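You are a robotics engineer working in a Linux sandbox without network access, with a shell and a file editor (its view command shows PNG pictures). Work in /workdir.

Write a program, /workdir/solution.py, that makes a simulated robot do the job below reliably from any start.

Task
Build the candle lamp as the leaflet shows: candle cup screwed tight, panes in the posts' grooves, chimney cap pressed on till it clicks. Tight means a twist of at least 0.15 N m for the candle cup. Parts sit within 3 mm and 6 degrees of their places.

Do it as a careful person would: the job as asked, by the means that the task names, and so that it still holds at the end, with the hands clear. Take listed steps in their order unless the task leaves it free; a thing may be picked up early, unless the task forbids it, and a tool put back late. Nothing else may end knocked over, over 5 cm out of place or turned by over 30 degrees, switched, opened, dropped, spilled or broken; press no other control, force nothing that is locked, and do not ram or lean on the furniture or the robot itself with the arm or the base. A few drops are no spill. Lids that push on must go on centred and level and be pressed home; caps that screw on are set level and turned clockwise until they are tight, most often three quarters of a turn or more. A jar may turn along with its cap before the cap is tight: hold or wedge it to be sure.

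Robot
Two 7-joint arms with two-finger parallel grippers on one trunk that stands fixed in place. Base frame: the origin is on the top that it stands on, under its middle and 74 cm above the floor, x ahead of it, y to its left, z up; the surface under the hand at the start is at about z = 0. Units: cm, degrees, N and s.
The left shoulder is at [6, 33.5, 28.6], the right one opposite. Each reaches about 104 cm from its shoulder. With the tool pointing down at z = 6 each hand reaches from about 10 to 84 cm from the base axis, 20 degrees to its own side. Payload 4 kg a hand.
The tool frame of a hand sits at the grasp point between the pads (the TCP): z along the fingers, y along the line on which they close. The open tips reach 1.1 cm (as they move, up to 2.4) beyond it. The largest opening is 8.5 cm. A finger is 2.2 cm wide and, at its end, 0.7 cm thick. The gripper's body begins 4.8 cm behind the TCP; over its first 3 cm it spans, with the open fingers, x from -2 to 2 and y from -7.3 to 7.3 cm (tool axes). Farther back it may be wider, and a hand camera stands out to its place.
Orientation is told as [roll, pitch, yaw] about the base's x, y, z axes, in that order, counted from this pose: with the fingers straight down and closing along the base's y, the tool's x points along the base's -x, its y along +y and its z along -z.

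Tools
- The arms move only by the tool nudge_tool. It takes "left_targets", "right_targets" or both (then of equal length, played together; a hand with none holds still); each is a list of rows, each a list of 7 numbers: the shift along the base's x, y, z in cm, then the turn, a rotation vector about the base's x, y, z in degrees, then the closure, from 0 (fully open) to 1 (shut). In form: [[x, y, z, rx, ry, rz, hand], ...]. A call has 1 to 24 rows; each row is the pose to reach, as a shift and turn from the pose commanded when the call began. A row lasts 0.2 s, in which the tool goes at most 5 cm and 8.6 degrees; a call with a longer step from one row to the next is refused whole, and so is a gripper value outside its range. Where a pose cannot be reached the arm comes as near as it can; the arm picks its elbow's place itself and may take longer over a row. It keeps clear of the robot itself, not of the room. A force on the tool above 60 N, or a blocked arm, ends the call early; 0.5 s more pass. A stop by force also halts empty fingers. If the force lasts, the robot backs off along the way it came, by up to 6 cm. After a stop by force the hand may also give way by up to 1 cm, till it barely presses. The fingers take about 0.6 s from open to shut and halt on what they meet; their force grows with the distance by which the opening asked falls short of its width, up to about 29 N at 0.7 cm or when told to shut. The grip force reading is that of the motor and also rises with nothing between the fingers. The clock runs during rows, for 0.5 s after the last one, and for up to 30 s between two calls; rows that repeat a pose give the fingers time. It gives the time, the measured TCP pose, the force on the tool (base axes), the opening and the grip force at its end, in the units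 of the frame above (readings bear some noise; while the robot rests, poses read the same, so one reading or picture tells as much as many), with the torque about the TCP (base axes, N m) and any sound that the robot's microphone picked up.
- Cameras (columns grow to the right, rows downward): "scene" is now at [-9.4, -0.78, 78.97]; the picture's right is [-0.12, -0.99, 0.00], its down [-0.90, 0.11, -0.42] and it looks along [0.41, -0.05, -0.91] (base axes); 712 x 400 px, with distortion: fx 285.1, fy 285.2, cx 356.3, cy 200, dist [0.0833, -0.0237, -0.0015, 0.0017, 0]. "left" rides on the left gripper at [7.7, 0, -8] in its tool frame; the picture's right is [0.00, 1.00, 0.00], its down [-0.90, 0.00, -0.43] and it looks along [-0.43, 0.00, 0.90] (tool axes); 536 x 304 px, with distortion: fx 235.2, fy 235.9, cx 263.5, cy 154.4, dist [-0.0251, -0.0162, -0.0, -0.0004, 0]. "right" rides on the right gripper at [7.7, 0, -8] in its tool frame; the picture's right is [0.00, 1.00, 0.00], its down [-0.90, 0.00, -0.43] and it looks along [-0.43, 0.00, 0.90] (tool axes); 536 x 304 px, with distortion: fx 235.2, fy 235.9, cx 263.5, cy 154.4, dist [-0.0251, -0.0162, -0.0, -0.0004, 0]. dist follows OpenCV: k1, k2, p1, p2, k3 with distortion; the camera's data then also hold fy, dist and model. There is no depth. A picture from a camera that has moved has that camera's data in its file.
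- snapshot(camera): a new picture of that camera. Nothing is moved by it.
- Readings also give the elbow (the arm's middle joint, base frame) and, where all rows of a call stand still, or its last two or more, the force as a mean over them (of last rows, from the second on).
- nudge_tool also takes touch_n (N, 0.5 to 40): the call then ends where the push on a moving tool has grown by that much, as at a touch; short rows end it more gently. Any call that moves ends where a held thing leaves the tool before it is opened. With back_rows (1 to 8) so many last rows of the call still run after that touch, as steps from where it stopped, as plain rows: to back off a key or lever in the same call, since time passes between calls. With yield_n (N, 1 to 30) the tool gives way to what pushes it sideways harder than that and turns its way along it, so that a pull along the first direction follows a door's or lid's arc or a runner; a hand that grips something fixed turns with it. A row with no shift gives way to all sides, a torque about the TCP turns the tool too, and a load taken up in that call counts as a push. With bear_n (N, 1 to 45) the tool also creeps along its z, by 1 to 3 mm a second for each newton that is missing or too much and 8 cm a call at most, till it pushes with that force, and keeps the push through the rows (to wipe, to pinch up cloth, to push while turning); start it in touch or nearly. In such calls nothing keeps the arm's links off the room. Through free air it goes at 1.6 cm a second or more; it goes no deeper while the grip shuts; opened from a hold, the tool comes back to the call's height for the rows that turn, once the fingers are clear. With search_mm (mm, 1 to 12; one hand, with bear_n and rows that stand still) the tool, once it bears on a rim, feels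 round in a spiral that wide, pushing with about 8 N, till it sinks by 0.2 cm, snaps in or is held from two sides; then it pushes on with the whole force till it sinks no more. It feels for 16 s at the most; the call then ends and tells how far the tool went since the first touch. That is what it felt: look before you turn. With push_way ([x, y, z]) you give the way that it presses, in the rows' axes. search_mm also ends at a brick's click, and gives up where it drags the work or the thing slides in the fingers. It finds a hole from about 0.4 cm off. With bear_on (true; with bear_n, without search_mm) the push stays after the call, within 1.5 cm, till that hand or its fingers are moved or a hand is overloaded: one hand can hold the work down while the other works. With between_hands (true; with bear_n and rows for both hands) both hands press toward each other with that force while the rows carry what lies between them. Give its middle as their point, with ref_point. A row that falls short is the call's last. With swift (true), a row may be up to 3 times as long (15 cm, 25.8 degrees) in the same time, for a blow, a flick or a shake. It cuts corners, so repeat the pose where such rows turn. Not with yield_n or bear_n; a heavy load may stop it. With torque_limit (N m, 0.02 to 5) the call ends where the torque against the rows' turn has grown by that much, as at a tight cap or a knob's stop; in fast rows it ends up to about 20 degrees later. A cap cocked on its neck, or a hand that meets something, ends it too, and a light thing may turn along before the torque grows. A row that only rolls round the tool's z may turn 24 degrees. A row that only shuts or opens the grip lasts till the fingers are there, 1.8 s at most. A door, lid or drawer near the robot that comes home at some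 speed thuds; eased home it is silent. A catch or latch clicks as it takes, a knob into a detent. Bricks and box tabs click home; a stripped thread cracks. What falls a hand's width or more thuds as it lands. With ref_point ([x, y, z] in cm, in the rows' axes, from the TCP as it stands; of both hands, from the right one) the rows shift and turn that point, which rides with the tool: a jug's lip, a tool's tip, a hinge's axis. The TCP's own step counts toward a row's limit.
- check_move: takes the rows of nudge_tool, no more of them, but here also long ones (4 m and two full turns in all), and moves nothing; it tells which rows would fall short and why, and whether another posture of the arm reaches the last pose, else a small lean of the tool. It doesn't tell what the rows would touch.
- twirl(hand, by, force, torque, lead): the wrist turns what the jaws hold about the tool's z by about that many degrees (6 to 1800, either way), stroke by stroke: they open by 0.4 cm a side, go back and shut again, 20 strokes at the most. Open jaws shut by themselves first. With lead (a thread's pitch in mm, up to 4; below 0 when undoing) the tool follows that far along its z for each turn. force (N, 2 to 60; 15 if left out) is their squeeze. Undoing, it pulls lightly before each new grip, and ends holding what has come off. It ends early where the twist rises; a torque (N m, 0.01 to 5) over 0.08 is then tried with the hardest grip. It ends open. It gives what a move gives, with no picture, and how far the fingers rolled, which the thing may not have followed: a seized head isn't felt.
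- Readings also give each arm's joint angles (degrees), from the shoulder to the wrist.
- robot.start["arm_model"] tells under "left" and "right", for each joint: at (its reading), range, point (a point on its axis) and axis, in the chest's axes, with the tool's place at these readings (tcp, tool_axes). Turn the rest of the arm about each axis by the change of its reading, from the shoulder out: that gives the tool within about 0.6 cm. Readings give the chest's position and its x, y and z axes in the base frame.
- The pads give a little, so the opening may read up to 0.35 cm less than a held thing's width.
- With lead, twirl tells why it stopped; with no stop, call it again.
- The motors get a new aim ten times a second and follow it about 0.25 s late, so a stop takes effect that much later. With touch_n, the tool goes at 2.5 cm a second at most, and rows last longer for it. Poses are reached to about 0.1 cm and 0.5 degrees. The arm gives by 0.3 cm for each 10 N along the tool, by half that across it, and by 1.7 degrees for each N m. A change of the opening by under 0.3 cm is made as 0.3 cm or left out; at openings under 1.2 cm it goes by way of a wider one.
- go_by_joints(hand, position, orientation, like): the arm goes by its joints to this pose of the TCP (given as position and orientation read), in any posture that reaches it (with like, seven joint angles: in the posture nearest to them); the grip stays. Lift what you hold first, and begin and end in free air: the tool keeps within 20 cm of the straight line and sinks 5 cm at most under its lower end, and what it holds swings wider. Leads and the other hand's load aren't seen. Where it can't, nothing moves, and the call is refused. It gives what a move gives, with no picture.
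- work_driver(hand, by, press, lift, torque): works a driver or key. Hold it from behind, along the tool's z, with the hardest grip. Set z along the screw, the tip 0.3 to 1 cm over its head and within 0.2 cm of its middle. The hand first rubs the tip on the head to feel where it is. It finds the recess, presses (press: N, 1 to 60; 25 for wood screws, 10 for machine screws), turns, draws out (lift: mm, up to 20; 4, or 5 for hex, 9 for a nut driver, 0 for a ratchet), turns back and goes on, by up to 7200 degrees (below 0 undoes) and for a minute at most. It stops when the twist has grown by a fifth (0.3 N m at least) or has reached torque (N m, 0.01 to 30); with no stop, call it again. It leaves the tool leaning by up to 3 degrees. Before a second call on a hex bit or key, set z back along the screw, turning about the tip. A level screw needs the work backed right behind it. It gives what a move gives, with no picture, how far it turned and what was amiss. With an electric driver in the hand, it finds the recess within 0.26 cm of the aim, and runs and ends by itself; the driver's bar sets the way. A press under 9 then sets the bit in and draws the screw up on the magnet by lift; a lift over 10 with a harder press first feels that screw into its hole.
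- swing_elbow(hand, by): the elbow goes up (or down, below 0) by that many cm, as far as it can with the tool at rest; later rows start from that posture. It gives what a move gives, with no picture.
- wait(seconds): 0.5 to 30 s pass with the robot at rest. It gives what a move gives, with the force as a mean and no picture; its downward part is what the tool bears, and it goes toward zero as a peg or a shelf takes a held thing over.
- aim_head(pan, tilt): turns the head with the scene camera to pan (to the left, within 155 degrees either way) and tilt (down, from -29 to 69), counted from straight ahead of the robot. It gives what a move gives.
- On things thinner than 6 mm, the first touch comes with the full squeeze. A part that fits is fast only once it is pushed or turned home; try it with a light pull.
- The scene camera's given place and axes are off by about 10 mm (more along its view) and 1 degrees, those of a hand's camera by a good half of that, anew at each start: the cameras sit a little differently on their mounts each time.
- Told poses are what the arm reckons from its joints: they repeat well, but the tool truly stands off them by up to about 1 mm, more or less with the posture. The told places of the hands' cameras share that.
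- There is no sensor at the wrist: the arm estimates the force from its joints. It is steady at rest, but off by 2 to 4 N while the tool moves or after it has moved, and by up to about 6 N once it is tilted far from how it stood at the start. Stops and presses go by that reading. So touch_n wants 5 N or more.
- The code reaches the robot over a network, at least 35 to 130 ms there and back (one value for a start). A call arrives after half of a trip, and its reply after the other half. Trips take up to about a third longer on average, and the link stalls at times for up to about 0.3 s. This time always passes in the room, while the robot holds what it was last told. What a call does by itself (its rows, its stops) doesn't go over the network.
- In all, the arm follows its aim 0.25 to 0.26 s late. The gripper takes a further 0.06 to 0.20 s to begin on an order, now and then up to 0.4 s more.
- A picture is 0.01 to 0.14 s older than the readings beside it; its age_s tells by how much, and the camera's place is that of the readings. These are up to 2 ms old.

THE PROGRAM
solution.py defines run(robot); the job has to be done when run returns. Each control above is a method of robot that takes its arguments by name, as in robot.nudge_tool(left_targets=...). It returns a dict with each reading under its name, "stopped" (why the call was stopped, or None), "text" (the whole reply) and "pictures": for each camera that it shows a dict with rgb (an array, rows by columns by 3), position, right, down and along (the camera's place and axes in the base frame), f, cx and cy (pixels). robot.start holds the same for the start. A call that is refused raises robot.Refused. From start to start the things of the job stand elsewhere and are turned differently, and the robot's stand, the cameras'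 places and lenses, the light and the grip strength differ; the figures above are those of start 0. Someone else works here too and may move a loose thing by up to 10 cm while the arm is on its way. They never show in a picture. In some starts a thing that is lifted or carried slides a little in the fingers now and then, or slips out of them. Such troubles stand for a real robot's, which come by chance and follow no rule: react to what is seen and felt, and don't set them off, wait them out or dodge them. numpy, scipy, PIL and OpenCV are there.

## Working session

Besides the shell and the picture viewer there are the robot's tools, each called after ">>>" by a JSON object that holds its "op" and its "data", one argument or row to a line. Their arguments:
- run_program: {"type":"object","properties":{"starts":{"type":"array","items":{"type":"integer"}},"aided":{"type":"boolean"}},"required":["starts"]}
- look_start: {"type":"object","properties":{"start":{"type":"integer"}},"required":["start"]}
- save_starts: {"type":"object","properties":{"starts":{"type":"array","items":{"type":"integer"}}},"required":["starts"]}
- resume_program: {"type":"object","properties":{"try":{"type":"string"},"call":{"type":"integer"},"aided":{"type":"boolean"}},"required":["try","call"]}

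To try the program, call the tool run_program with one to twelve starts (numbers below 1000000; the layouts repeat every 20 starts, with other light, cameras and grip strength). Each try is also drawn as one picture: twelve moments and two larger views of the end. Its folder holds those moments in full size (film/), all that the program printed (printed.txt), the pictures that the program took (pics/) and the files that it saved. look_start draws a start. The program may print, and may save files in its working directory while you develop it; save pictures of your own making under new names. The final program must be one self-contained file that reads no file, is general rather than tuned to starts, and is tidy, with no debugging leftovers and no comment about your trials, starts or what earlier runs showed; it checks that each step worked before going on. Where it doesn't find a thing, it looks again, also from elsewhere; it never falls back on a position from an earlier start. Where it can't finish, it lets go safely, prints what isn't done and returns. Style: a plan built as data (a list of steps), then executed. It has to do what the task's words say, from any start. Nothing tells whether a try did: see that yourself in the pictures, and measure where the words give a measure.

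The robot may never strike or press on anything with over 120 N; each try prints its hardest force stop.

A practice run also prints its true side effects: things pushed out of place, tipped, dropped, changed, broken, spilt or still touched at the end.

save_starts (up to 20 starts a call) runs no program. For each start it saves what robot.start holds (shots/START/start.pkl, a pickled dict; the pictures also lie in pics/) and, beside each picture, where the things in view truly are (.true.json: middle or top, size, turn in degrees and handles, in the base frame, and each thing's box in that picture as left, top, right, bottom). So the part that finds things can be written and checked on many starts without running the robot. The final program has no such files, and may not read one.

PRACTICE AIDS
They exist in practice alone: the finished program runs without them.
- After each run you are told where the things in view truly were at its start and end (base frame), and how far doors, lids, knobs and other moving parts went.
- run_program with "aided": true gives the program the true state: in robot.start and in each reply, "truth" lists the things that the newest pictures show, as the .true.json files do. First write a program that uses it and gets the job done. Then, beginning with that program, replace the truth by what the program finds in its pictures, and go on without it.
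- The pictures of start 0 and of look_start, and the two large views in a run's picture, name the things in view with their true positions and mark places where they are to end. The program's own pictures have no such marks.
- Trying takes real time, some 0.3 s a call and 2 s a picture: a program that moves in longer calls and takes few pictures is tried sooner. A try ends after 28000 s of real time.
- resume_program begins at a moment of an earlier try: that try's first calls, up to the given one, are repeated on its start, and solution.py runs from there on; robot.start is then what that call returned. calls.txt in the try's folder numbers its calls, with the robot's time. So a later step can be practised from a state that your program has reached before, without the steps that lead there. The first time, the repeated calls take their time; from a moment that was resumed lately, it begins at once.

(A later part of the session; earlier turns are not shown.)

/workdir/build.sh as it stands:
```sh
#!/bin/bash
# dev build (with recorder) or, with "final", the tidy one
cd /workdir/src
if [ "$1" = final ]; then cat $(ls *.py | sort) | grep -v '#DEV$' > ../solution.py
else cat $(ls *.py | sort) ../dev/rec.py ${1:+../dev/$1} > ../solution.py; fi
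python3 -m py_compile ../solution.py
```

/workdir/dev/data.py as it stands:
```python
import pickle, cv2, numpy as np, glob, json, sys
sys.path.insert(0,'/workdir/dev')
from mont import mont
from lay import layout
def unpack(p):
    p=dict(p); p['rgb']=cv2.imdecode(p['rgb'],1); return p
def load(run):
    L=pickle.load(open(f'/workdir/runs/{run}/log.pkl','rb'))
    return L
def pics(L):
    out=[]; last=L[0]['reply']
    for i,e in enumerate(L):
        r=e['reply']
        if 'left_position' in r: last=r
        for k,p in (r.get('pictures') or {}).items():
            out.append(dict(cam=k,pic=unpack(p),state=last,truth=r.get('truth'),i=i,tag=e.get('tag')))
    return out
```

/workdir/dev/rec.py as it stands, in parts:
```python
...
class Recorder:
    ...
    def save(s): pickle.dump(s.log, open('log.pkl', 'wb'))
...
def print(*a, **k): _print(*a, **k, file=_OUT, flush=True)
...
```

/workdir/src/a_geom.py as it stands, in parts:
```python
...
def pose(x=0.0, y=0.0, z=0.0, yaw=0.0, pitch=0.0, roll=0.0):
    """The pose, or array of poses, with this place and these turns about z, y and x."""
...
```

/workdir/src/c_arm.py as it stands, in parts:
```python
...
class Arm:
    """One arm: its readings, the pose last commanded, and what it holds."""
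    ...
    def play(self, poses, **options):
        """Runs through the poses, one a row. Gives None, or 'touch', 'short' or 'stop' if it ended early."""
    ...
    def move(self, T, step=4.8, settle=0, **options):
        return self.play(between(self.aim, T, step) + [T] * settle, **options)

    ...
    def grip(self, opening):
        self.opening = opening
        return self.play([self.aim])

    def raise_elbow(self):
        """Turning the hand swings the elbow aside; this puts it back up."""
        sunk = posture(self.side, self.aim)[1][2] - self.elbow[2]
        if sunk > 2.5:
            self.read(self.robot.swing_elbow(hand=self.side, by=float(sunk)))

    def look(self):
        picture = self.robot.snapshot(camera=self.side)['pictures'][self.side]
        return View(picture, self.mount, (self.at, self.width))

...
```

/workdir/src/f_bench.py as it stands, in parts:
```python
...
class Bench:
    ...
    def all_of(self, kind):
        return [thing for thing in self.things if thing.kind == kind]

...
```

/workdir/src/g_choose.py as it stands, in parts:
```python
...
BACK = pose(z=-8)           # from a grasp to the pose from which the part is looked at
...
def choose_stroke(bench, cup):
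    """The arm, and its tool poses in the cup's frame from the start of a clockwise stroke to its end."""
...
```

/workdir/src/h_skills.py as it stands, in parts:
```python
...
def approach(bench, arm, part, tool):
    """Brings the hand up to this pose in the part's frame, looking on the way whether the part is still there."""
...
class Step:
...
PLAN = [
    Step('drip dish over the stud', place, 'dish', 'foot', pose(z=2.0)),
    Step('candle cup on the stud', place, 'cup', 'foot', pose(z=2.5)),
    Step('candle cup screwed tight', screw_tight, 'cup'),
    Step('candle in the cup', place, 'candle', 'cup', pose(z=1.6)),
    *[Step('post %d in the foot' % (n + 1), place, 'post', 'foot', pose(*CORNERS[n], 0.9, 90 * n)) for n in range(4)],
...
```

```bash
cd /workdir && for s in 29 31 39 36 37 32; do echo == $s; grep -A60 '^screw' runs/024_start$s/out.txt | sed '/^candle in/,$d' | grep "stroke\|sight\|screw" | cut -c1-110; done; python3 - <<'E'
import sys; sys.path.insert(0,'dev')
from lib import *
L=load('024_start35')
for e in L[130:150]:
    if e['kind']=='snapshot': print([t for t in e['reply']['truth'] if t['name'] in('candle cup',)]); break
E
```

```text
== 29
screw left 22 [  23.96   -7.01    6.18 -149.22    0.      0.  ] 127.6
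   sight foot 0.8 [-0.05  0.02  0.05]
   stroke 168 None 168.0 [-0.5  2.5 10.3] 2.6 -0.05 [0.02, 0.02, -0.12]
   stroke 168 None 336.0 [-0.9  2.2  8.4] 2.68 -0.22 [0.06, 0.13, -0.07]
   stroke 168 None 504.0 [1.1 2.3 7.6] 2.64 -0.18 [0.04, 0.24, -0.11]
   stroke 168 None 672.0 [0.3 0.8 5.5] 2.64 -0.24 [0.05, 0.19, -0.02]
   stroke 168 None 840.0 [-0.8  0.8  2.5] 2.6 -0.38 [0.11, 0.08, -0.06]
   stroke 168 None 1008.0 [0.2 0.7 4.1] 2.68 -0.21 [0.05, 0.12, -0.2]
   stroke 88 stop 1096.0 [ 1.5 -1.1 -0.7] 2.6 -0.2 [-0.09, 0.35, -0.08]
   stroke 168 None 1264.0 [ 1.5 -1.4 -0.2] 2.68 -0.57 [0.08, 0.3, -0.07]
   stroke 168 None 1432.0 [-0.2 -2.  -2.1] 2.68 -0.59 [0.17, 0.11, -0.08]
   stroke 168 None 1600.0 [-0.6  0.2 -1.5] 2.6 -0.6 [-0.06, -0.06, -0.2]
   stroke 168 None 1768.0 [ 1.9 -2.6 -2. ] 2.68 -0.63 [0.29, 0.19, -0.04]
   stroke 8 stop 1776.0 [ 0.7 -1.6 -1.8] 2.68 -0.16 [0.29, 0.2, -0.2]
   stroke 32 stop 1808.0 [-0.9  1.2  1.8] 2.6 -0.34 [-0.28, 0.08, -0.25]
   sight foot 0.45 [0.11 0.05 1.89]
== 31
screw right 22 [  36.09  -38.91    6.18 -120.25    0.      0.  ] 247.6
   sight foot 0.78 [ 0.03  0.05 -0.01]
   stroke 168 None 168.0 [0.4 2.4 6.2] 2.6 -0.33 [-0.16, 0.01, 0.01]
   stroke 168 None 336.0 [-1.9  4.   6.4] 2.67 -0.34 [-0.36, -0.14, 0.01]
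   stroke 168 None 504.0 [-0.6  1.7  8.9] 2.6 -0.29 [-0.16, 0.16, 0.09]
   stroke 168 None 672.0 [-1.1  1.6  4.4] 2.67 -0.32 [0.04, 0.06, 0.12]
   stroke 168 None 840.0 [-1.7  0.1  9.7] 2.6 -0.28 [0.24, -0.06, 0.09]
   stroke 168 None 1008.0 [-1.7  1.5  6.1] 2.67 -0.34 [-0.06, -0.22, 0.08]
   stroke 168 None 1176.0 [ 0.8 -0.6  1.6] 2.65 -0.51 [0.23, -0.06, 0.22]
   stroke 40 stop 1216.0 [-0.1  1.6  0. ] 2.67 -0.46 [-0.12, -0.02, -0.1]
   stroke 168 None 1384.0 [-1.   2.3  0.3] 2.67 -0.61 [-0.14, -0.21, 0.05]
   stroke 8 stop 1392.0 [ 1.1  0.6 -1. ] 2.67 -0.34 [0.07, 0.17, 0.17]
   stroke 48 stop 1440.0 [ 0.7  1.4 -1.3] 2.67 -0.44 [-0.23, 0.03, 0.11]
   stroke 136 stop 1576.0 [ 0.3  1.8 -0.6] 2.6 -0.56 [-0.16, 0.16, 0.14]
   stroke 96 stop 1672.0 [ 1.6  1.9 -0.8] 2.67 -0.57 [0.08, 0.16, 0.13]
   stroke 168 None 1840.0 [ 0.8  3.  -0.6] 2.67 -0.59 [-0.2, -0.02, 0.1]
   stroke 168 None 2008.0 [ 0.8  0.1 -1.4] 2.65 -0.61 [0.09, 0.07, 0.07]
   sight foot 0.41 [ 0.03  0.32 -9.65]
screw right 22 [  36.2   -38.55    5.88 -121.91    0.      0.  ] 417.0
   sight foot 0.42 [ 0.04 -0.02 -3.98]
   stroke 168 None 168.0 [ 1.   2.4 -0.6] 2.6 -0.55 [-0.26, 0.06, 0.15]
   stroke 168 None 336.0 [ 1.1  1.1 -0.9] 2.6 -0.58 [0.0, 0.02, 0.14]
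   stroke 168 None 504.0 [1.7 1.1 0.5] 2.6 -0.57 [-0.08, 0.12, -0.04]
   stroke 24 stop 528.0 [-0.4  1.6 -1. ] 2.6 -0.37 [-0.13, -0.02, 0.14]
   stroke 144 stop 672.0 [1.8 0.5 1.1] 2.6 -0.51 [0.07, 0.3, 0.06]
   stroke 80 stop 752.0 [ 0.7  2.  -2.1] 2.6 -0.48 [-0.2, -0.01, 0.04]
   stroke 32 stop 784.0 [ 0.9 -0.1 -0.2] 2.65 -0.38 [0.26, 0.17, 0.06]
   stroke 168 None 952.0 [-0.8 -0.7  0.4] 2.6 -0.52 [0.16, -0.23, -0.04]
   stroke 168 None 1120.0 [-0.3  1.9 -1.7] 2.6 -0.52 [-0.18, 0.0, 0.0]
   stroke 48 stop 1168.0 [-0.1 -0.2 -0.6] 2.67 -0.42 [0.05, -0.05, 0.06]
   stroke 56 stop 1224.0 [ 0.4  2.4 -0.7] 2.6 -0.44 [-0.27, 0.01, 0.07]
   stroke 168 None 1392.0 [ 1.1  2.4 -0.7] 2.6 -0.56 [0.01, 0.14, 0.02]
   stroke 24 stop 1416.0 [ 1.2  0.8 -0.2] 2.6 -0.4 [-0.14, 0.12, -0.03]
   stroke 24 stop 1440.0 [ 0.2  1.1 -1.2] 2.6 -0.36 [-0.23, 0.03, 0.09]
   sight foot 0.71 [  0.11  -0.13 -10.67]
== 39
screw left 22 [ 29.37  40.9    6.18 -74.38   0.     0.  ] 117.0
   sight foot 0.75 [ 0.   -0.   -0.04]
   stroke 168 None 168.0 [-1.1  0.3 12.4] 2.61 -0.28 [-0.06, 0.3, 0.07]
   stroke 168 None 336.0 [0.  0.2 7.4] 2.69 -0.39 [-0.16, 0.4, 0.14]
   stroke 152 stop 488.0 [-0.3  0.   0.8] 2.61 -0.29 [-0.09, 0.11, 0.21]
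   stroke 168 None 656.0 [-1.   0.3 12.4] 2.61 -0.29 [-0.1, 0.13, -0.02]
   stroke 168 None 824.0 [1.9 0.3 4.6] 2.69 -0.42 [0.02, 0.31, -0.02]
   stroke 168 None 992.0 [-0.1  1.8  7.6] 2.61 -0.33 [-0.21, 0.16, 0.16]
   stroke 32 stop 1024.0 [ 2.2 -1.2  0.9] 2.69 -0.3 [0.1, 0.44, 0.0]
   stroke 96 stop 1120.0 [0.7 0.9 0.7] 2.61 -0.48 [-0.06, 0.25, -0.13]
   stroke 168 None 1288.0 [3.2 2.5 1.3] 2.61 -0.56 [-0.29, 0.72, -0.1]
   stroke 16 stop 1304.0 [ 0.3 -2.1  0. ] 2.61 -0.35 [0.29, 0.2, -0.07]
   stroke 24 stop 1328.0 [0.3 0.2 0.9] 2.65 -0.41 [0.05, 0.17, 0.04]
   sight foot 0.74 [ 0.28 -0.37 17.13]
== 36
screw left 16 [ 29.47  -3.02   6.18 159.89   0.     0.  ] 151.2
   sight foot 0.81 [-0.05  0.01 -0.04]
   stroke 120 None 120.0 [-1.2  1.   9.9] 2.68 -0.08 [0.32, 0.06, 0.01]
   stroke 120 None 240.0 [0.  0.7 5.4] 2.65 -0.21 [0.3, 0.19, -0.11]
   stroke 120 None 360.0 [ 0.5  1.5 11.1] 2.6 -0.1 [0.35, 0.09, -0.06]
   stroke 120 None 480.0 [-2.1  1.5 10.5] 2.6 -0.08 [0.39, 0.04, -0.09]
   stroke 120 None 600.0 [-1.6  2.6 11. ] 2.6 0.0 [0.32, -0.01, -0.13]
   stroke 120 None 720.0 [-0.1  3.5  9.9] 2.6 -0.04 [0.22, 0.08, -0.07]
   stroke 120 None 840.0 [-3.2  2.1 11.5] 2.6 -0.06 [0.24, -0.05, -0.02]
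   stroke 120 None 960.0 [-4.7  3.1 11.1] 2.6 -0.05 [0.11, -0.01, 0.07]
   stroke 120 None 1080.0 [-4.7  2.3 10.4] 2.6 -0.05 [0.29, 0.02, -0.05]
   stroke 56 stop 1136.0 [0.5 0.2 1.6] 2.65 -0.45 [0.39, 0.11, -0.06]
   stroke 32 stop 1168.0 [0.  0.5 0.6] 2.65 -0.41 [0.26, -0.06, -0.06]
   sight foot 0.8 [ -0.15   0.12 -10.17]
== 37
screw left 22 [  29.56   -8.08    6.18 -128.06    0.      0.  ] 120.1
   sight foot 0.8 [ 0.01 -0.03 -0.11]
   stroke 168 None 168.0 [-0.7  2.9 11.9] 2.67 -0.09 [-0.02, 0.19, 0.22]
   stroke 168 None 336.0 [-1.6  1.8  9.8] 2.67 -0.15 [0.37, 0.17, 0.3]
   stroke 144 stop 480.0 [ 0.4 -1.6 -1.4] 2.64 -0.13 [0.37, 0.33, 0.3]
   stroke 168 None 648.0 [-1.4  4.3  8.1] 2.67 -0.1 [-0.24, 0.12, 0.27]
   stroke 168 None 816.0 [-1.   3.7 10.6] 2.67 -0.11 [0.01, 0.26, 0.04]
   stroke 168 None 984.0 [-1.1  4.1 11.7] 2.6 -0.07 [0.08, 0.26, 0.13]
   stroke 168 None 1152.0 [1.  1.7 6.7] 2.64 -0.41 [-0.11, 0.27, 0.37]
   stroke 16 stop 1168.0 [-0.9  0.4  2.1] 2.64 -0.18 [-0.12, -0.03, 0.12]
   stroke 24 stop 1192.0 [0.4 0.3 0. ] 2.64 -0.21 [0.01, 0.2, 0.16]
   sight foot 0.81 [-0.09  0.58 -9.83]
== 32
screw left 22 [  29.4    -8.09    6.18 -128.11    0.      0.  ] 189.8
   sight foot 0.83 [-0.01 -0.05 -0.06]
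   stroke 168 None 168.0 [ 0.8  5.2 11.9] 2.69 -0.06 [0.05, 0.37, 0.22]
   stroke 168 None 336.0 [ 0.5  3.  13.1] 2.62 0.01 [0.36, 0.12, 0.26]
   stroke 72 stop 408.0 [0.  0.1 0.2] 2.69 0.02 [0.11, 0.12, 0.06]
   stroke 168 None 576.0 [-2.4  4.1 11.2] 2.62 -0.03 [0.11, 0.25, 0.38]
   stroke 168 None 744.0 [-1.9  2.4 10.3] 2.69 -0.04 [0.07, -0.02, 0.25]
   stroke 64 stop 808.0 [-0.2  1.1  1.7] 2.69 0.0 [0.01, 0.05, 0.2]
   stroke 8 stop 816.0 [-0.6  0.5  0.5] 2.69 -0.01 [0.1, 0.05, 0.11]
   stroke 64 stop 880.0 [-0.3 -0.1  1.2] 2.69 -0.03 [0.0, -0.01, 0.16]
   stroke 168 None 1048.0 [-1.4  1.7 10.8] 2.69 -0.02 [0.09, 0.32, 0.44]
   stroke 40 stop 1088.0 [-0.4  1.   2.1] 2.62 -0.06 [-0.03, 0.44, 0.17]
   stroke 16 stop 1104.0 [-0.4  0.2  1.6] 2.59 -0.08 [0.19, 0.04, 0.3]
   sight foot 0.79 [-0.04 -0.1   4.85]
[{'name': 'candle cup', 'centre': [29.7, 2.1, 3.7], 'size': [2.7, 2.7, 3.0], 'yaw': -25.0, 'tilt': 0, 'foot_top_z': [2.2, 5.2]}]
```

```bash
cd /workdir && sed -n '/^post 3/,/^pane 1/p' runs/024_start27/out.txt | cut -c1-130 | head -70; tail -22 runs/024_start38/out.txt | cut -c1-150; grep -A30 "^candle cup on" runs/024_start31/out.txt | head -40 | cut -c1-170
```

```text
post 3 in the foot left 0.0 [30.98  2.64 12.63 89.57  0.    0.  ] 369.2
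   sight post rack 0.63 [ 0.04 -0.02  0.11]
   grooves [0.15 0.34 0.04 0.09] [0, 3, 11, 2]
   retry: the hand does not get to the post
post 3 in the foot left 0.0 [31.02  2.63 12.63 -0.32  0.    0.  ] 376.5
   sight post rack 0.52 [-0.02 -0.04 -0.03]
   grooves [0.15 0.34 0.04 0.09] [0, 4, 11, 2]
   retry: the hand does not get to the post
post 3 in the foot right 0.0 [ 30.99   2.58  12.63 179.65   0.     0.  ] 385.1
   sight post rack 0.61 [ 0.05 -0.05  0.21]
   grooves [0.15 0.34 0.04 0.08] [0, 4, 11, 3]
   grip 1.8
   held 0.66 [0.07 0.02]
   sight foot 0.67 [-0.06 -0.1  -0.14]
   poke [ 0.01  0.05 -0.  ] [-0.4  0.2  2.9]
     aim [0. 0.] got [0.01 0.11]
   sight foot 0.65 [-0.04  0.02 -0.04]
   placed 0.62 [-0.03  0.02  0.11  0.    0.14  0.58]
post 4 in the foot left 0.0 [ 36.02   6.56  12.63 179.88   0.     0.  ] 417.2
   sight post rack 0.64 [-0.04  0.06 -0.19]
   grooves [0.25 0.32 0.05 0.07] [1, 2, 6, 2]
   retry: the hand does not get to the post
post 4 in the foot left 0.0 [35.99  6.59 12.63 -0.3   0.    0.  ] 429.1
   sight post rack 0.63 [-0.02 -0.03  0.12]
   grooves [0.25 0.33 0.05 0.07] [1, 3, 6, 2]
   retry: the hand does not get to the post
post 4 in the foot right 0.0 [ 35.97   6.57  12.63 179.82   0.     0.  ] 440.1
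   sight post rack 0.65 [ 0.05 -0.07 -0.1 ]
   grooves [0.25 0.33 0.05 0.08] [1, 3, 6, 3]
   grip 1.8
   held 0.66 [0.03 0.  ]
   sight foot 0.62 [ 0.03 -0.07  0.32]
   shove from [-0.02  0.07  0.24]
   poke [-0.04  0.08  0.23] [-0.3 -1.  -0.8]
     aim [0. 0.] got [-0.05  0.1 ]
   sight foot 0.7 [0.01 0.   0.07]
   placed 0.5 [ 0.01 -0.04  0.18  0.   -0.06  0.39]
pane 1 in the grooves left 1.5 [ 24.76 -25.83  11.13  97.56   0.    -1.03] 477.8
   held 0.78 [0.01 0.08]
   sight foot 0.82 [0.06 0.04 0.09]
   in hand cup 0.91 0.91 [-0.12  0.07  0.03 -0.34  0.3   0.03]
   poke [-0.02  0.05 -0.03] [-0.7  1.1  3.7]
     aim [0. 0.] got [-0.01  0.04]
   sight foot 0.63 [0.02 0.14 0.07]
   placed 0.83 [ 0.01 -0.01 -0.   -0.   -0.13 -0.38]
screw left 16 [ 26.35 -36.43   6.16 179.93   8.     0.  ] 153.2
   retry: the left arm does not get through
screw left 16 [ 26.35 -36.43   6.16 179.93   8.     0.  ] 157.9
   retry: the left arm does not get through
screw left 16 [ 26.35 -36.43   6.16 179.93   8.     0.  ] 159.3
   retry: the left arm does not get through
screw left 16 [ 26.35 -36.43   6.16 179.93   8.     0.  ] 160.6
   retry: the left arm does not get through
screw left 16 [ 26.35 -36.43   6.16 179.93   8.     0.  ] 161.8
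   retry: the left arm does not get through
screw left 16 [ 26.35 -36.43   6.16 179.93   8.     0.  ] 162.9
   retry: the left arm does not get through
screw left 16 [ 26.35 -36.43   6.16 179.93   8.     0.  ] 164.2
   retry: the left arm does not get through
Stopped: the left arm does not get through. Not done: candle cup screwed tight; candle in the cup; post 1 in the foot; post 2 in the foot; post 3 in t
candle cup on the stud left 1.9 [ 13.88 -24.15   3.62   0.    16.     0.  ] 93.9
   sight cup 0.91 [-0.02  0.02  0.  ]
   grip 2.67
   held 0.7 [ 0.03 -0.01]
   [short] 51 left  row 6 (row 6: the arm would meet the other arm; short by 1.8 cm and 9.0 degrees)
   putting back: the left arm does not get through
   retry: the left arm does not get through
candle cup on the stud left 2.3 [  13.79  -23.9     3.62 -140.    -16.      0.  ] 117.7
   sight cup 0.86 [-0.16 -0.05  0.  ]
   grip 2.67
   held 0.77 [-0.01 -0.01]
   [stop] 63 stopped in row 3 (left hand): the held thing left the tool; the commanded pose is now the measured one
   retry: the cup slipped out
candle cup on the stud left 2.3 [  13.79  -23.9     3.62 -140.    -16.      0.  ] 137.1
   sight cup 0.86 [-0.22  0.09  0.  ]
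   grip 2.67
   held 0.78 [ 0.02 -0.01]
   putting back: the left arm does not get through
   retry: the left arm does not get through
candle cup on the stud left 3.6 [ 13.31 -23.82   3.62 120.    16.     0.  ] 157.1
   sight cup 0.78 [ 0.06 -0.02  0.  ]
   grip 2.67
   held 0.62 [ 0.06 -0.02]
   [short] 85 left  row 4 (row 4: the arm would meet the other arm; short by 4.8 cm and 0.0 degrees)
   putting back: the left arm does not get through
   retry: the left arm does not get through
candle cup on the stud right 3.7 [  13.78  -23.66    3.56 -120.    -24.      0.  ] 181.0
   sight cup 0.75 [ 0.01 -0.03  0.  ]
   grip 2.67
   held 0.64 [0.09 0.02]
   sight foot 0.65 [ 0.    0.   -0.04]
   in hand cup 0.81 0.83 [ 0.03  0.05  0.03 -0.28 -0.15 -0.41]
   poke [-0.07 -0.    0.78] [0.4 2.  1.5]
     aim [0. 0.] got [-0.09 -0.01]
   poke [-0.02  0.04  0.79] [0.7 2.2 1.3]
     aim [0.07 0.01] got [0.03 0.03]
   poke [-0.03 -0.    0.8 ] [0.2 2.5 1.8]
     aim [ 0.04 -0.06] got [-0.   -0.08]
   poke [-0.01  0.02  0.78] [1.4 3.8 1.9]
     aim [0.02 0.04] got [-0.    0.04]
```

```bash
cd /workdir && python3 - <<'E'
import sys; sys.path.insert(0,'dev')
from lib import *
import glob
for d in sorted(glob.glob('runs/02[24]_start*')):
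    L=load(d.split('/')[1]); ff=[]; first=None
    for i,e in enumerate(L):
        r=e['reply']
        if e.get('tag')=='candle cup screwed tight' and e['kind']=='nudge_tool':
            for s in('left','right'):
                if s+'_targets' in e['args'] and r[s+'_grip_width']<2.8 and r[s+'_grip_width']>2.4:
                    ff.append((r[s+'_finger_force'],r[s+'_contact_force'][2]) ) ; first=first or (i,s)
    if ff: ff=np.array(ff); print(d[5:],first,'grip',np.median(ff[:,0]),'bear',ff[1:8:2,1])
E
cat dev/t5.py | head -40
```

```text
022_start0 (82, 'left') grip 28.8 bear [10.1  9.   8.   9.5]
022_start10 (65, 'right') grip 35.7 bear [22.4 19.1 16.3 17.6]
022_start13 (63, 'right') grip 41.650000000000006 bear [14.  14.7 14.4 14.7]
022_start19 (64, 'left') grip 42.8 bear [18.9 13.5 18.4 17.8]
022_start2 (77, 'left') grip 39.7 bear [12.7 11.6 12.1 11.5]
022_start4 (71, 'left') grip 30.8 bear [12.7 12.7 12.4 12.4]
022_start6 (70, 'left') grip 22.9 bear [10.3  7.9  7.2  6.8]
022_start8 (70, 'left') grip 31.65 bear [12.3 10.9  9.   7.6]
024_start23 (89, 'left') grip 25.8 bear [ 8.7 12.3 11.6 10.8]
024_start27 (77, 'left') grip 29.0 bear [ 9.9  2.4 12.  10.7]
024_start29 (70, 'left') grip 19.9 bear [10.3  8.4  7.6  5.5]
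024_start30 (65, 'right') grip 41.7 bear [20.4 -0.5 16.1 20.9]
024_start31 (133, 'right') grip 19.8 bear [6.2 6.4 8.9 4.4]
024_start32 (100, 'left') grip 41.9 bear [11.9 13.1  0.2 11.2]
024_start34 (76, 'left') grip 30.700000000000003 bear [10.8 12.6 12.3  9.9]
024_start35 (106, 'left') grip 21.95 bear [15.7 12.3 11.8 11.6]
024_start36 (84, 'left') grip 21.8 bear [ 9.9  5.4 11.1 10.5]
024_start37 (68, 'left') grip 34.75 bear [11.9  9.8 -1.4  8.1]
024_start39 (63, 'left') grip 19.75 bear [12.4  7.4  0.8 12.4]
def run(robot):
    A=Arm2(robot,'right'); F=np.array([29.5,.6])
    def ins(sx,sy,offs):
        T=F+4.1*np.array([sx,sy]); A.go(); A.shot('o'); x=pn(A,'post',T); f=pn(A,'foot',F)
        T=np.array(f['centre'][:2])+4.1*np.array([sx,sy]); c=T-np.array(x['centre'][:2])+A.p[:2]; zt=A.p[2]-x['foot_top_z'][0]+2.0
        assert poke(A,c,zt,zt-1.1,offs+SP)
        A.go(g=G(3.6)); A.by([0,0,6]); A.shot(f'done'); pn(A,'post',T); pn(A,'foot',F)
    ins(1,-1,[(x,0) for x in (.25,.2,.15,.1,.05)])
    A.to([33.1,16.9,19],-88); A.go([33.1,16.9,12.6],hold=1); A.go(g=1.); A.by([0,0,3],step=1); A.to([25.4,4.7,15],90)
    ins(-1,1,[(0,x) for x in (.25,.2,.15,.1,.05)])
    A.to([29.5,.6,22],180); A.shot('posts')
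    for x in A.last['truth']:
        if 'post' in x['name'] or 'foot' in x['name']: print(x)
    panes=[(23.9,-11.3),(29.1,-11.3),(33.9,-11.3),(38.9,-11.3)]
    for i,(sx,sy) in enumerate([(1,0),(-1,0),(0,1),(0,-1)]):
        A.go(g=G(2.2)); A.to(list(panes[i])+[18],90); A.shot(f'n{i}pre'); x=pn(A,'pane',panes[i]); xy=x['centre'][:2]
        A.go(xy+[12.4],hold=1); extra(A.go(g=1.)); A.st('grip'); A.shot(f'n{i}grip'); pn(A,'pane',xy)
        A.by([0,0,3],step=1); A.st('lift'); A.go([A.P[0],A.P[1],28]); A.shot(f'n{i}held'); pn(A,'pane',xy)
        F=np.array(tr(A,'foot')['centre'][:2]) if tr(A,'foot') else F
        T=F+4.1*np.array([sx,sy]); yaw=90 if sx else 180
        A.to([T[0],T[1],27],yaw,z=28); A.shot(f'n{i}over'); x=pn(A,'pane',T); pn(A,'foot',F)
        ps=[pn(A,'post',T+4.1*k*np.array([sy,sx]))['centre'][:2] for k in (-1,1)]
        c=np.mean(ps,0)-np.array(x['centre'][:2])+A.p[:2]; zt=A.p[2]-x['foot_top_z'][0]+13.5
        offs=[[(x,0) for x in (.25,.2,.15,.1,.05)],[(0,x) for x in (.1,.05)],[],[]][i]
        ok=poke(A,c,zt,zt-11.5,offs+SP,f=7)
        A.shot(f'n{i}in'); pn(A,'pane',T); pn(A,'foot',F)
        if not ok: return
        A.go(g=G(1.8)); A.by([0,0,7]); A.shot(f'n{i}done'); pn(A,'pane',T); [pn(A,'post',p) for p in ps]
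```

```bash
cd /workdir && cat > dev/u2.py <<'E'
def run(robot):
    robot=Recorder(robot); side='right' if robot.start['right_position'][2]<8 else 'left'; arm=Arm(robot,side); arm.opening=3.8; T0=arm.at.copy(); c=T0[:3,3]
    def at(a,dz=0): return pose(*c)@pose(z=dz,yaw=-a)@pose(*-c)@T0
    def show(n):
        arm.look(); d={t['name']:t for t in robot.truth}
        print(n,'tq',robot.last[side+'_wrist_torque'],'F',arm.force,'dz',(arm.at-T0)[2,3].round(2),'w',arm.width,*[(k[-4:],d[k]['centre'],d[k]['yaw']) for k in('lamp foot','candle cup','drip dish') if k in d])
    def turn(a,b,dz=0,step=8,**o): return arm.play([at(x,dz) for x in np.linspace(a,b,int(np.ceil(abs(b-a)/step))+1)[1:]],**o)
    show('start')
    for k in range(6):
        arm.grip(0); turn(0,168); show(f'free{k}'); arm.grip(3.8); turn(168,0); arm.raise_elbow()
    arm.grip(0)
    for a in range(0,168,14): turn(a,a+14,step=3.5); show(f'no bear {1008+a+14}')
    arm.grip(3.8); turn(168,0); arm.raise_elbow()
    for dz in (-.25,-.45):
        arm.grip(0); arm.play([at(0,dz)]); show('pressed')
        for a in range(0,24,4): turn(a,a+4,dz,step=2); show(f'bear {dz} {a+4}')
        arm.grip(3.8); show('open'); turn(24,0)
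    robot.save()
E
./build.sh u2.py; sed -n 129,134p runs/024_start31/calls.txt
```

```text
129 247.7 s snapshot
130 249.5 s nudge_tool
131 249.6 s snapshot
132 253.7 s nudge_tool
133 254.8 s nudge_tool
134 261.2 s nudge_tool
```

>>> {"op": "resume_program", "data": {
  "try": "024_start31",
  "call": 132,
  "aided": true
}}

```text
start 31: the program ran to its end; ended at 402 s after 100 calls; force stops 0; side effects: none; picture: runs/025_start31/film.png
truly, at the start (base frame, cm): lamp foot middle [36.1, -38.9, 1.7], turned -8.0 degrees; drip dish middle [23.4, -39.4, 0.5], turned 61.0 degrees; lamp candle middle [27.0, -65.4, 2.5], turned 54.0 degrees; grooved post middle [25.5, -28.2, 8.2], turned 88.0 degrees; grooved post middle [30.6, -24.3, 8.2], turned 178.0 degrees; grooved post middle [35.5, -28.5, 8.2], turned 88.0 degrees; grooved post middle [40.6, -24.7, 8.2], turned 88.0 degrees; amber pane middle [24.4, -51.5, 6.9], turned -90.0 degrees; amber pane middle [29.6, -51.5, 6.9], turned -90.0 degrees; amber pane middle [34.4, -51.6, 6.9], turned -90.0 degrees; amber pane middle [39.4, -51.6, 6.9], turned -90.0 degrees; lamp top frame middle [10.0, -62.0, 0.6], turned -138.0 degrees; lamp roof middle [37.9, -14.1, 3.3], turned -89.0 degrees; candle cup middle [13.5, -24.1, 1.5], turned -22.0 degrees; chimney cap middle [15.0, -36.5, 1.1], turned -141.0 degrees; pane holder middle [32.0, -51.5, 1.4], turned -90.0 degrees
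truly, at the end (base frame, cm): lamp foot middle [36.1, -38.9, 1.7], turned -8.0 degrees; drip dish middle [36.1, -38.8, 2.5], turned 86.0 degrees; grooved post middle [25.5, -28.2, 8.2], turned 88.0 degrees; grooved post middle [30.6, -24.3, 8.2], turned 178.0 degrees; grooved post middle [35.5, -28.5, 8.2], turned 88.0 degrees; grooved post middle [40.6, -24.7, 8.2], turned 88.0 degrees; amber pane middle [24.4, -51.5, 6.9], turned -90.0 degrees; amber pane middle [29.6, -51.5, 6.9], turned -90.0 degrees; amber pane middle [34.4, -51.6, 6.9], turned -90.0 degrees; amber pane middle [39.4, -51.6, 6.9], turned -90.0 degrees; lamp top frame middle [10.0, -62.0, 0.6], turned -138.0 degrees; lamp roof middle [37.9, -14.1, 3.3], turned -89.0 degrees; candle cup middle [12.4, -24.8, 1.2], turned -7.0 degrees; chimney cap middle [15.0, -36.5, 1.1], turned -141.0 degrees; post holder middle [33.1, -26.4, 1.2], turned -92.0 degrees; pane holder middle [32.0, -51.5, 1.4], turned -90.0 degrees
```

```bash
cd /workdir; head -5 runs/025_start31/out.txt | cut -c1-200; ls runs/025_start31 runs/025_start31/film | head -30; cat > dev/u2.py <<'E'
def experiment(bench, steps):
    robot=bench.robot; cup = bench.all_of('cup')[0]
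    arm, stroke = choose_stroke(bench, cup); side=arm.side
    arm.opening = 3.8
    approach(bench, arm, cup, stroke[0])
    T0=cup.at@stroke[0]; c=cup.at[:3,3]; span=8*(len(stroke)-1)
    def at(a,dz=0): return pose(*c)@pose(z=dz,yaw=-a)@pose(*-c)@T0
    def show(n):
        arm.look(); d={t['name']:t for t in robot.truth}
        print(n,len(robot.log)-2,'tq',robot.last[side+'_wrist_torque'][2],'F',arm.force,'dz',(arm.at-T0)[2,3].round(2),'w',arm.width,*[(k[-4:],d[k]['centre'],d[k]['yaw']) for k in('lamp foot','candle cup','drip dish') if k in d])
    def turn(a,b,dz=0,step=8,**o): return arm.play([at(x,dz) for x in np.linspace(a,b,int(np.ceil(abs(b-a)/step))+1)[1:]],**o)
    show('start')
    for k in range(9):
        arm.grip(0); turn(0,112); show(f'free{k}'); arm.grip(3.8); turn(112,0); arm.raise_elbow()
    arm.grip(0)
    for a in range(0,120,12): turn(a,a+12,step=3); show(f'no bear {1008+a+12}')
    arm.grip(3.8); turn(120,0); arm.raise_elbow()
    for dz in (-.25,-.45):
        arm.grip(0); arm.play([at(0,dz)]); show('pressed')
        for a in range(0,24,4): turn(a,a+4,dz,step=2); show(f'bear {dz} {a+4}')
        arm.grip(3.8); show('open'); turn(24,0)
    arm.move(arm.aim@BACK)
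PLAN[2:]=[Step('experiment',experiment,'cup')]
E
./build.sh u2.py
```

```text
start tq [-0.28, -0.01, -0.06] F [0.8 2.5 0.8] dz 0.0 w 3.88 ('foot', [36.1, -38.8, 1.7], -8.0) (' cup', [12.4, -24.8, 1.2], -7.0) ('dish', [36.0, -38.8, 2.5], 86.0)
   [stop] 3 stopped in row 3 (right hand): the held thing left the tool; the commanded pose is now the measured one
free0 tq [-0.2, 0.24, -0.06] F [3.  1.1 1.1] dz 0.08 w 0.0 ('foot', [36.1, -38.8, 1.7], -8.0) (' cup', [12.4, -24.8, 1.2], -7.0) ('dish', [36.0, -38.8, 2.5], 86.0)
   [stop] 9 stopped in row 3 (right hand): the held thing left the tool; the commanded pose is now the measured one
free1 tq [0.0, -0.04, 0.0] F [0.8 1.1 0.8] dz 0.09 w 0.0 ('foot', [36.1, -38.8, 1.6], -8.0) (' cup', [12.4, -24.8, 1.2], -7.0) ('dish', [36.0, -38.8, 2.4], 86.0)
runs/025_start31:
calls.txt
film
film.png
fits.pkl
log.pkl
out.txt
pics
printed.txt
solution.py

runs/025_start31/film:
00_0s.png
01_22s.png
02_51s.png
03_82s.png
04_100s.png
05_131s.png
06_157s.png
07_199s.png
08_236s.png
09_283s.png
10_353s.png
11_402s.png
```

>>> {"op": "run_program", "data": {
  "starts": [29,32],
  "aided": true
}}

```text
start 29: the program ran to its end; ended at 266 s after 178 calls; force stops 0; side effects: none; picture: runs/026_start29/film.png
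truly, at the start (base frame, cm): lamp foot middle [23.9, -7.1, 1.7], turned 93.0 degrees; drip dish middle [40.8, -10.2, 0.5], turned -73.0 degrees; lamp candle middle [34.1, -7.4, 2.5], turned 178.0 degrees; grooved post middle [21.0, 2.9, 8.2], turned 87.0 degrees; grooved post middle [26.2, 6.7, 8.2], turned 177.0 degrees; grooved post middle [31.0, 2.4, 8.2], turned 87.0 degrees; grooved post middle [36.2, 6.2, 8.2], turned 87.0 degrees; amber pane middle [23.3, -20.7, 6.9], turned -86.0 degrees; amber pane middle [28.5, -20.3, 6.9], turned -86.0 degrees; amber pane middle [33.3, -20.0, 6.9], turned -86.0 degrees; amber pane middle [38.3, -19.6, 6.9], turned -86.0 degrees; lamp top frame middle [24.2, -35.7, 0.6], turned -88.0 degrees; lamp roof middle [38.4, 16.8, 3.3], turned -178.0 degrees; candle cup middle [10.9, -12.7, 1.5], turned -47.0 degrees; chimney cap middle [13.6, -22.8, 1.1], turned -104.0 degrees; lamp leaflet middle [58.5, -11.5, 13.3], turned -91.0 degrees
truly, at the end (base frame, cm): lamp foot middle [23.8, -7.1, 1.7], turned 40.0 degrees; drip dish middle [23.8, -7.1, 2.4], turned -103.0 degrees; lamp candle middle [34.1, -7.4, 2.5], turned 178.0 degrees; grooved post middle [21.0, 2.9, 8.2], turned 87.0 degrees; grooved post middle [26.2, 6.7, 8.2], turned 177.0 degrees; grooved post middle [31.0, 2.4, 8.2], turned 87.0 degrees; grooved post middle [36.2, 6.2, 8.2], turned 87.0 degrees; amber pane middle [23.3, -20.7, 6.9], turned -86.0 degrees; amber pane middle [28.5, -20.3, 6.9], turned -86.0 degrees; amber pane middle [33.3, -20.0, 6.9], turned -86.0 degrees; amber pane middle [38.3, -19.6, 6.9], turned -86.0 degrees; lamp top frame middle [24.2, -35.7, 0.6], turned -88.0 degrees; lamp roof middle [38.4, 16.8, 3.3], turned -178.0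 degrees; candle cup middle [23.8, -7.1, 3.7], turned -99.0 degrees; chimney cap middle [13.6, -22.8, 1.1], turned -104.0 degrees; carousel vane middle [44.3, -45.8, 2.9], turned 0.0 degrees

start 32: the program ran to its end; ended at 289 s after 190 calls; force stops 0; side effects: none; picture: runs/026_start32/film.png
truly, at the start (base frame, cm): lamp foot middle [29.5, -8.0, 1.7], turned -90.0 degrees; drip dish middle [44.3, -0.6, 0.5], turned -91.0 degrees; lamp candle middle [45.2, -33.1, 2.5], turned -172.0 degrees; grooved post middle [19.7, 2.2, 8.2], turned 87.0 degrees; grooved post middle [24.9, 5.9, 8.2], turned 177.0 degrees; grooved post middle [29.7, 1.7, 8.2], turned 87.0 degrees; grooved post middle [34.9, 5.4, 8.2], turned 87.0 degrees; amber pane middle [22.3, -19.8, 6.9], turned -93.0 degrees; amber pane middle [27.5, -20.1, 6.9], turned -93.0 degrees; amber pane middle [32.3, -20.3, 6.9], turned -93.0 degrees; amber pane middle [37.3, -20.6, 6.9], turned -93.0 degrees; lamp top frame middle [23.1, -35.7, 0.6], turned -92.0 degrees; lamp roof middle [37.5, 17.8, 3.3], turned -86.0 degrees; candle cup middle [44.0, 7.3, 1.5], turned -158.0 degrees; chimney cap middle [42.3, -10.9, 1.1], turned -76.0 degrees; lamp leaflet middle [59.9, -6.7, 13.3], turned -89.0 degrees
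truly, at the end (base frame, cm): lamp foot middle [29.5, -8.0, 1.7], turned -141.0 degrees; drip dish middle [29.5, -7.9, 2.4], turned -142.0 degrees; lamp candle middle [45.2, -33.1, 2.5], turned -172.0 degrees; grooved post middle [19.7, 2.2, 8.2], turned 87.0 degrees; grooved post middle [24.9, 5.9, 8.2], turned 177.0 degrees; grooved post middle [29.7, 1.7, 8.2], turned 87.0 degrees; grooved post middle [34.9, 5.4, 8.2], turned 87.0 degrees; amber pane middle [22.1, -20.1, 6.9], turned -92.0 degrees; amber pane middle [27.4, -20.3, 6.9], turned -92.0 degrees; amber pane middle [32.1, -20.5, 6.9], turned -92.0 degrees; amber pane middle [37.1, -20.7, 6.9], turned -92.0 degrees; lamp top frame middle [23.1, -35.7, 0.6], turned -92.0 degrees; lamp roof middle [37.5, 17.8, 3.3], turned -86.0 degrees; candle cup middle [29.5, -8.0, 3.7], turned 135.0 degrees; chimney cap middle [42.3, -10.9, 1.1], turned -76.0 degrees; carousel vane middle [44.3, -45.8, 2.9], turned 0.0 degrees
```

```bash
cd /workdir && for s in 29 32; do sed -n '/^start/,$p' runs/026_start$s/out.txt | sed "s/('foot', //; s/(' cup', //; s/('dish'.*//" | cut -c1-140; done
```

```text
start 70 tq 0.02 F [ 0.8 -1.2 -2. ] dz -0.06 w 3.96 [23.9, -7.1, 1.7], 93.0) [23.9, -7.1, 4.0], -44.0) 
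free0 73 tq -0.05 F [ 0.5 -2.1 -1.7] dz -0.08 w 2.6 [23.8, -7.0, 1.7], 55.0) [23.8, -7.0, 4.0], -156.0) 
free1 78 tq -0.12 F [ 0.3 -1.2 -1. ] dz -0.04 w 2.68 [23.8, -7.1, 1.7], 54.0) [23.8, -7.1, 3.9], 92.0) 
free2 83 tq -0.03 F [ 1.   0.4 -0.6] dz -0.03 w 2.68 [23.8, -7.1, 1.7], 54.0) [23.8, -7.1, 3.9], -20.0) 
free3 88 tq -0.21 F [ 0.5  2.3 -0.5] dz -0.02 w 2.68 [23.8, -7.1, 1.7], 54.0) [23.8, -7.1, 3.9], -132.0) 
free4 93 tq -0.26 F [ 1.   1.  -0.7] dz -0.04 w 2.6 [23.8, -7.1, 1.7], 54.0) [23.8, -7.1, 3.9], 116.0) 
free5 98 tq -0.25 F [ 0.5 -0.1 -0.8] dz 0.01 w 2.68 [23.8, -7.1, 1.7], 54.0) [23.8, -7.1, 3.8], 3.0) 
free6 103 tq -0.11 F [ 1.1  1.1 -1.3] dz -0.04 w 2.68 [23.8, -7.1, 1.7], 54.0) [23.8, -7.1, 3.8], -109.0) 
free7 108 tq -0.27 F [ 2.6 -0.8 -2.2] dz -0.02 w 2.64 [23.8, -7.1, 1.7], 45.0) [23.8, -7.1, 3.8], 142.0) 
free8 113 tq -0.08 F [ 0.  -0.8 -3.6] dz 0.01 w 2.68 [23.8, -7.1, 1.7], 45.0) [23.8, -7.1, 3.7], 30.0) 
no bear 1020 118 tq -0.24 F [ 0.1 -0.5 -1.4] dz 0.0 w 2.68 [23.8, -7.1, 1.7], 45.0) [23.8, -7.1, 3.7], 18.0) 
no bear 1032 120 tq -0.12 F [ 0.1 -0.5 -0.5] dz -0.02 w 2.68 [23.8, -7.1, 1.7], 45.0) [23.8, -7.1, 3.7], 6.0) 
no bear 1044 122 tq -0.12 F [-0.6 -2.  -2.7] dz -0.02 w 2.68 [23.8, -7.1, 1.7], 45.0) [23.8, -7.1, 3.7], -6.0) 
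no bear 1056 124 tq -0.2 F [-0.1 -1.4 -2. ] dz -0.02 w 2.68 [23.8, -7.1, 1.7], 45.0) [23.8, -7.1, 3.7], -18.0) 
no bear 1068 126 tq -0.04 F [ 2.1 -0.5 -1.7] dz -0.03 w 2.68 [23.8, -7.1, 1.7], 45.0) [23.8, -7.1, 3.7], -30.0) 
no bear 1080 128 tq 0.02 F [0.2 0.5 0.2] dz -0.03 w 2.68 [23.8, -7.1, 1.7], 45.0) [23.8, -7.1, 3.7], -42.0) 
no bear 1092 130 tq -0.18 F [ 0.1  0.7 -0.7] dz -0.04 w 2.68 [23.8, -7.1, 1.7], 45.0) [23.8, -7.1, 3.7], -54.0) 
no bear 1104 132 tq 0.03 F [-0.9 -0.6  1.1] dz -0.04 w 2.68 [23.8, -7.1, 1.7], 45.0) [23.8, -7.1, 3.7], -66.0) 
no bear 1116 134 tq -0.18 F [-0.2  0.5  0. ] dz -0.05 w 2.68 [23.8, -7.1, 1.7], 45.0) [23.8, -7.1, 3.7], -78.0) 
no bear 1128 136 tq -0.17 F [ 0.1  0.3 -1.3] dz -0.05 w 2.68 [23.8, -7.1, 1.7], 40.0) [23.8, -7.1, 3.7], -90.0) 
pressed 141 tq -0.13 F [0.  2.5 4.7] dz 0.0 w 2.68 [23.8, -7.1, 1.7], 40.0) [23.8, -7.1, 3.7], -90.0) 
bear -0.25 4 143 tq -0.05 F [0.4 3.6 5.1] dz -0.01 w 2.68 [23.8, -7.1, 1.7], 40.0) [23.8, -7.1, 3.7], -94.0) 
bear -0.25 8 145 tq -0.06 F [-0.3  1.2  3.1] dz -0.06 w 2.68 [23.8, -7.1, 1.7], 40.0) [23.8, -7.1, 3.7], -94.0) 
bear -0.25 12 147 tq -0.05 F [-0.1 -0.3  2. ] dz -0.06 w 2.68 [23.8, -7.1, 1.7], 40.0) [23.8, -7.1, 3.7], -94.0) 
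bear -0.25 16 149 tq -0.17 F [0.7 0.2 1.7] dz -0.1 w 2.64 [23.8, -7.1, 1.7], 40.0) [23.8, -7.1, 3.7], -94.0) 
bear -0.25 20 151 tq 0.04 F [0.1 0.8 3. ] dz -0.11 w 2.64 [23.8, -7.1, 1.7], 40.0) [23.8, -7.1, 3.7], -96.0) 
bear -0.25 24 153 tq 0.09 F [0.5 1.2 2.6] dz -0.14 w 2.6 [23.8, -7.1, 1.7], 40.0) [23.8, -7.1, 3.7], -98.0) 
open 155 tq -0.01 F [ 1.   0.1 -1.1] dz -0.26 w 3.84 [23.8, -7.1, 1.7], 40.0) [23.8, -7.1, 3.7], -98.0) 
pressed 159 tq -0.05 F [-0.6  1.3  7.8] dz 0.01 w 2.64 [23.8, -7.1, 1.7], 40.0) [23.8, -7.1, 3.7], -98.0) 
bear -0.45 4 161 tq -0.09 F [-0.9  0.9  6.9] dz -0.1 w 2.68 [23.8, -7.1, 1.7], 40.0) [23.8, -7.1, 3.7], -99.0) 
bear -0.45 8 163 tq 0.01 F [-1.2  0.2  6.6] dz -0.19 w 2.68 [23.8, -7.1, 1.7], 40.0) [23.8, -7.1, 3.7], -99.0) 
bear -0.45 12 165 tq 0.02 F [-0.3 -0.2  5.2] dz -0.23 w 2.68 [23.8, -7.1, 1.7], 40.0) [23.8, -7.1, 3.7], -99.0) 
bear -0.45 16 167 tq -0.01 F [-0.8  0.5  5.2] dz -0.28 w 2.68 [23.8, -7.1, 1.7], 40.0) [23.8, -7.1, 3.7], -99.0) 
bear -0.45 20 169 tq -0.01 F [-0.9 -1.6  1.5] dz -0.34 w 2.64 [23.8, -7.1, 1.7], 40.0) [23.8, -7.1, 3.7], -99.0) 
bear -0.45 24 171 tq 0.07 F [-0.3  0.1  2.5] dz -0.36 w 2.6 [23.8, -7.1, 1.7], 40.0) [23.8, -7.1, 3.7], -99.0) 
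open 173 tq -0.08 F [-0.5  1.1  0. ] dz -0.47 w 3.84 [23.8, -7.1, 1.7], 40.0) [23.8, -7.1, 3.7], -99.0) 
The lamp is built.
start 82 tq 0.39 F [ 0.6 -0.6  2.7] dz -0.06 w 3.92 [29.5, -8.0, 1.7], -90.0) [29.5, -8.0, 4.0], -153.0) 
free0 85 tq 0.23 F [0.1 0.9 1. ] dz -0.04 w 2.69 [29.5, -8.1, 1.7], -92.0) [29.5, -8.1, 4.0], 95.0) 
free1 90 tq 0.24 F [0.  0.1 1.5] dz -0.06 w 2.59 [29.4, -8.1, 1.7], -92.0) [29.4, -8.1, 3.9], -17.0) 
free2 95 tq 0.08 F [ 0.7 -0.4  0.2] dz -0.07 w 2.62 [29.4, -8.1, 1.7], -94.0) [29.4, -8.1, 3.9], -129.0) 
free3 100 tq 0.07 F [-0.2 -0.4  1.4] dz -0.06 w 2.69 [29.4, -8.1, 1.7], -105.0) [29.4, -8.1, 3.9], 119.0) 
free4 105 tq 0.18 F [ 0.  -0.4  0.4] dz 0.0 w 2.69 [29.4, -8.1, 1.7], -107.0) [29.4, -8.1, 3.8], 7.0) 
free5 110 tq 0.1 F [-0.9  1.5  1.6] dz 0.03 w 2.59 [29.4, -8.1, 1.7], -107.0) [29.4, -8.1, 3.8], -105.0) 
free6 115 tq -0.09 F [-2.4  1.3  1.6] dz -0.05 w 2.69 [29.4, -8.1, 1.7], -110.0) [29.4, -8.1, 3.8], 143.0) 
free7 120 tq 0.25 F [-0.5 -1.   1.4] dz -0.03 w 2.69 [29.4, -8.1, 1.7], -112.0) [29.4, -8.1, 3.8], 30.0) 
free8 125 tq 0.03 F [0.  1.  1.5] dz -0.03 w 2.69 [29.4, -8.0, 1.7], -113.0) [29.4, -8.0, 3.7], -82.0) 
no bear 1020 130 tq 0.1 F [-0.7 -0.3  1. ] dz -0.01 w 2.59 [29.4, -8.0, 1.7], -113.0) [29.4, -8.0, 3.7], -94.0) 
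no bear 1032 132 tq 0.21 F [-0.6  0.3  0.5] dz -0.02 w 2.59 [29.4, -8.0, 1.7], -113.0) [29.4, -8.0, 3.7], -106.0) 
no bear 1044 134 tq 0.17 F [-0.8 -0.5  0.9] dz -0.02 w 2.59 [29.4, -8.0, 1.7], -113.0) [29.4, -8.0, 3.7], -118.0) 
no bear 1056 136 tq 0.42 F [-1.4 -0.3  0.9] dz -0.02 w 2.59 [29.4, -8.0, 1.7], -113.0) [29.4, -8.0, 3.7], -130.0) 
no bear 1068 138 tq 0.23 F [-0.7  1.1  1.4] dz -0.02 w 2.59 [29.4, -8.0, 1.7], -113.0) [29.4, -8.0, 3.7], -142.0) 
no bear 1080 140 tq 0.08 F [-1.2  0.5  0.3] dz -0.03 w 2.59 [29.4, -8.0, 1.7], -113.0) [29.4, -8.0, 3.7], -154.0) 
no bear 1092 142 tq 0.09 F [-1.1 -0.1  0.6] dz -0.03 w 2.59 [29.4, -8.0, 1.7], -113.0) [29.4, -8.0, 3.7], -166.0) 
no bear 1104 144 tq 0.1 F [-1.   0.2  1.1] dz -0.03 w 2.59 [29.4, -8.1, 1.7], -116.0) [29.4, -8.1, 3.7], -178.0) 
no bear 1116 146 tq 0.28 F [-0.9  0.   1.3] dz -0.04 w 2.59 [29.5, -8.0, 1.7], -122.0) [29.5, -8.0, 3.7], 171.0) 
no bear 1128 148 tq 0.39 F [1.  0.5 1.4] dz -0.04 w 2.59 [29.5, -8.1, 1.7], -127.0) [29.5, -8.1, 3.7], 159.0) 
pressed 153 tq 0.23 F [-0.5  0.5  4.1] dz -0.03 w 2.59 [29.4, -8.0, 1.7], -127.0) [29.4, -8.0, 3.7], 159.0) 
bear -0.25 4 155 tq 0.48 F [-0.8  0.7  4.4] dz -0.03 w 2.62 [29.5, -8.0, 1.7], -129.0) [29.5, -8.0, 3.7], 155.0) 
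bear -0.25 8 157 tq 0.56 F [-0.1  0.6  4.3] dz -0.04 w 2.62 [29.5, -8.0, 1.7], -130.0) [29.5, -8.0, 3.7], 152.0) 
bear -0.25 12 159 tq 0.5 F [-0.4  0.2  3.5] dz -0.04 w 2.62 [29.5, -8.0, 1.7], -132.0) [29.5, -8.0, 3.7], 148.0) 
bear -0.25 16 161 tq 0.25 F [-1.4  2.   4.7] dz -0.04 w 2.62 [29.5, -8.0, 1.7], -135.0) [29.5, -8.0, 3.7], 145.0) 
bear -0.25 20 163 tq 0.43 F [-0.2  2.9  5.5] dz -0.04 w 2.62 [29.6, -8.0, 1.7], -137.0) [29.6, -8.0, 3.7], 142.0) 
bear -0.25 24 165 tq 0.49 F [0.6 0.7 5.1] dz -0.03 w 2.62 [29.5, -8.0, 1.7], -139.0) [29.5, -8.0, 3.7], 138.0) 
open 167 tq 0.16 F [-0.8  0.3  0.7] dz -0.05 w 3.85 [29.5, -8.0, 1.7], -139.0) [29.5, -8.0, 3.7], 138.0) 
pressed 171 tq 0.2 F [-1.8  2.4  9.5] dz -0.02 w 2.69 [29.5, -8.0, 1.7], -139.0) [29.5, -8.0, 3.7], 138.0) 
bear -0.45 4 173 tq 0.51 F [-1.5  1.6  9.3] dz -0.04 w 2.69 [29.5, -8.0, 1.7], -139.0) [29.5, -8.0, 3.7], 138.0) 
bear -0.45 8 175 tq 0.69 F [-1.   2.   8.7] dz -0.07 w 2.69 [29.5, -8.0, 1.7], -140.0) [29.5, -8.0, 3.7], 138.0) 
bear -0.45 12 177 tq 0.47 F [-0.2  1.6  9. ] dz -0.08 w 2.69 [29.5, -8.0, 1.7], -140.0) [29.5, -8.0, 3.7], 138.0) 
bear -0.45 16 179 tq 0.02 F [-0.2  0.2  5.8] dz -0.1 w 2.62 [29.5, -8.0, 1.7], -140.0) [29.5, -8.0, 3.7], 138.0) 
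bear -0.45 20 181 tq 0.44 F [-0.2 -0.5  6.3] dz -0.11 w 2.59 [29.5, -8.0, 1.7], -140.0) [29.5, -8.0, 3.7], 137.0) 
bear -0.45 24 183 tq 0.64 F [-0.7 -1.2  5.8] dz -0.12 w 2.59 [29.6, -8.0, 1.7], -141.0) [29.6, -8.0, 3.7], 135.0) 
open 185 tq 0.27 F [-0.1 -0.3  0.2] dz -0.13 w 3.85 [29.5, -8.0, 1.7], -141.0) [29.5, -8.0, 3.7], 135.0) 
The lamp is built.
```

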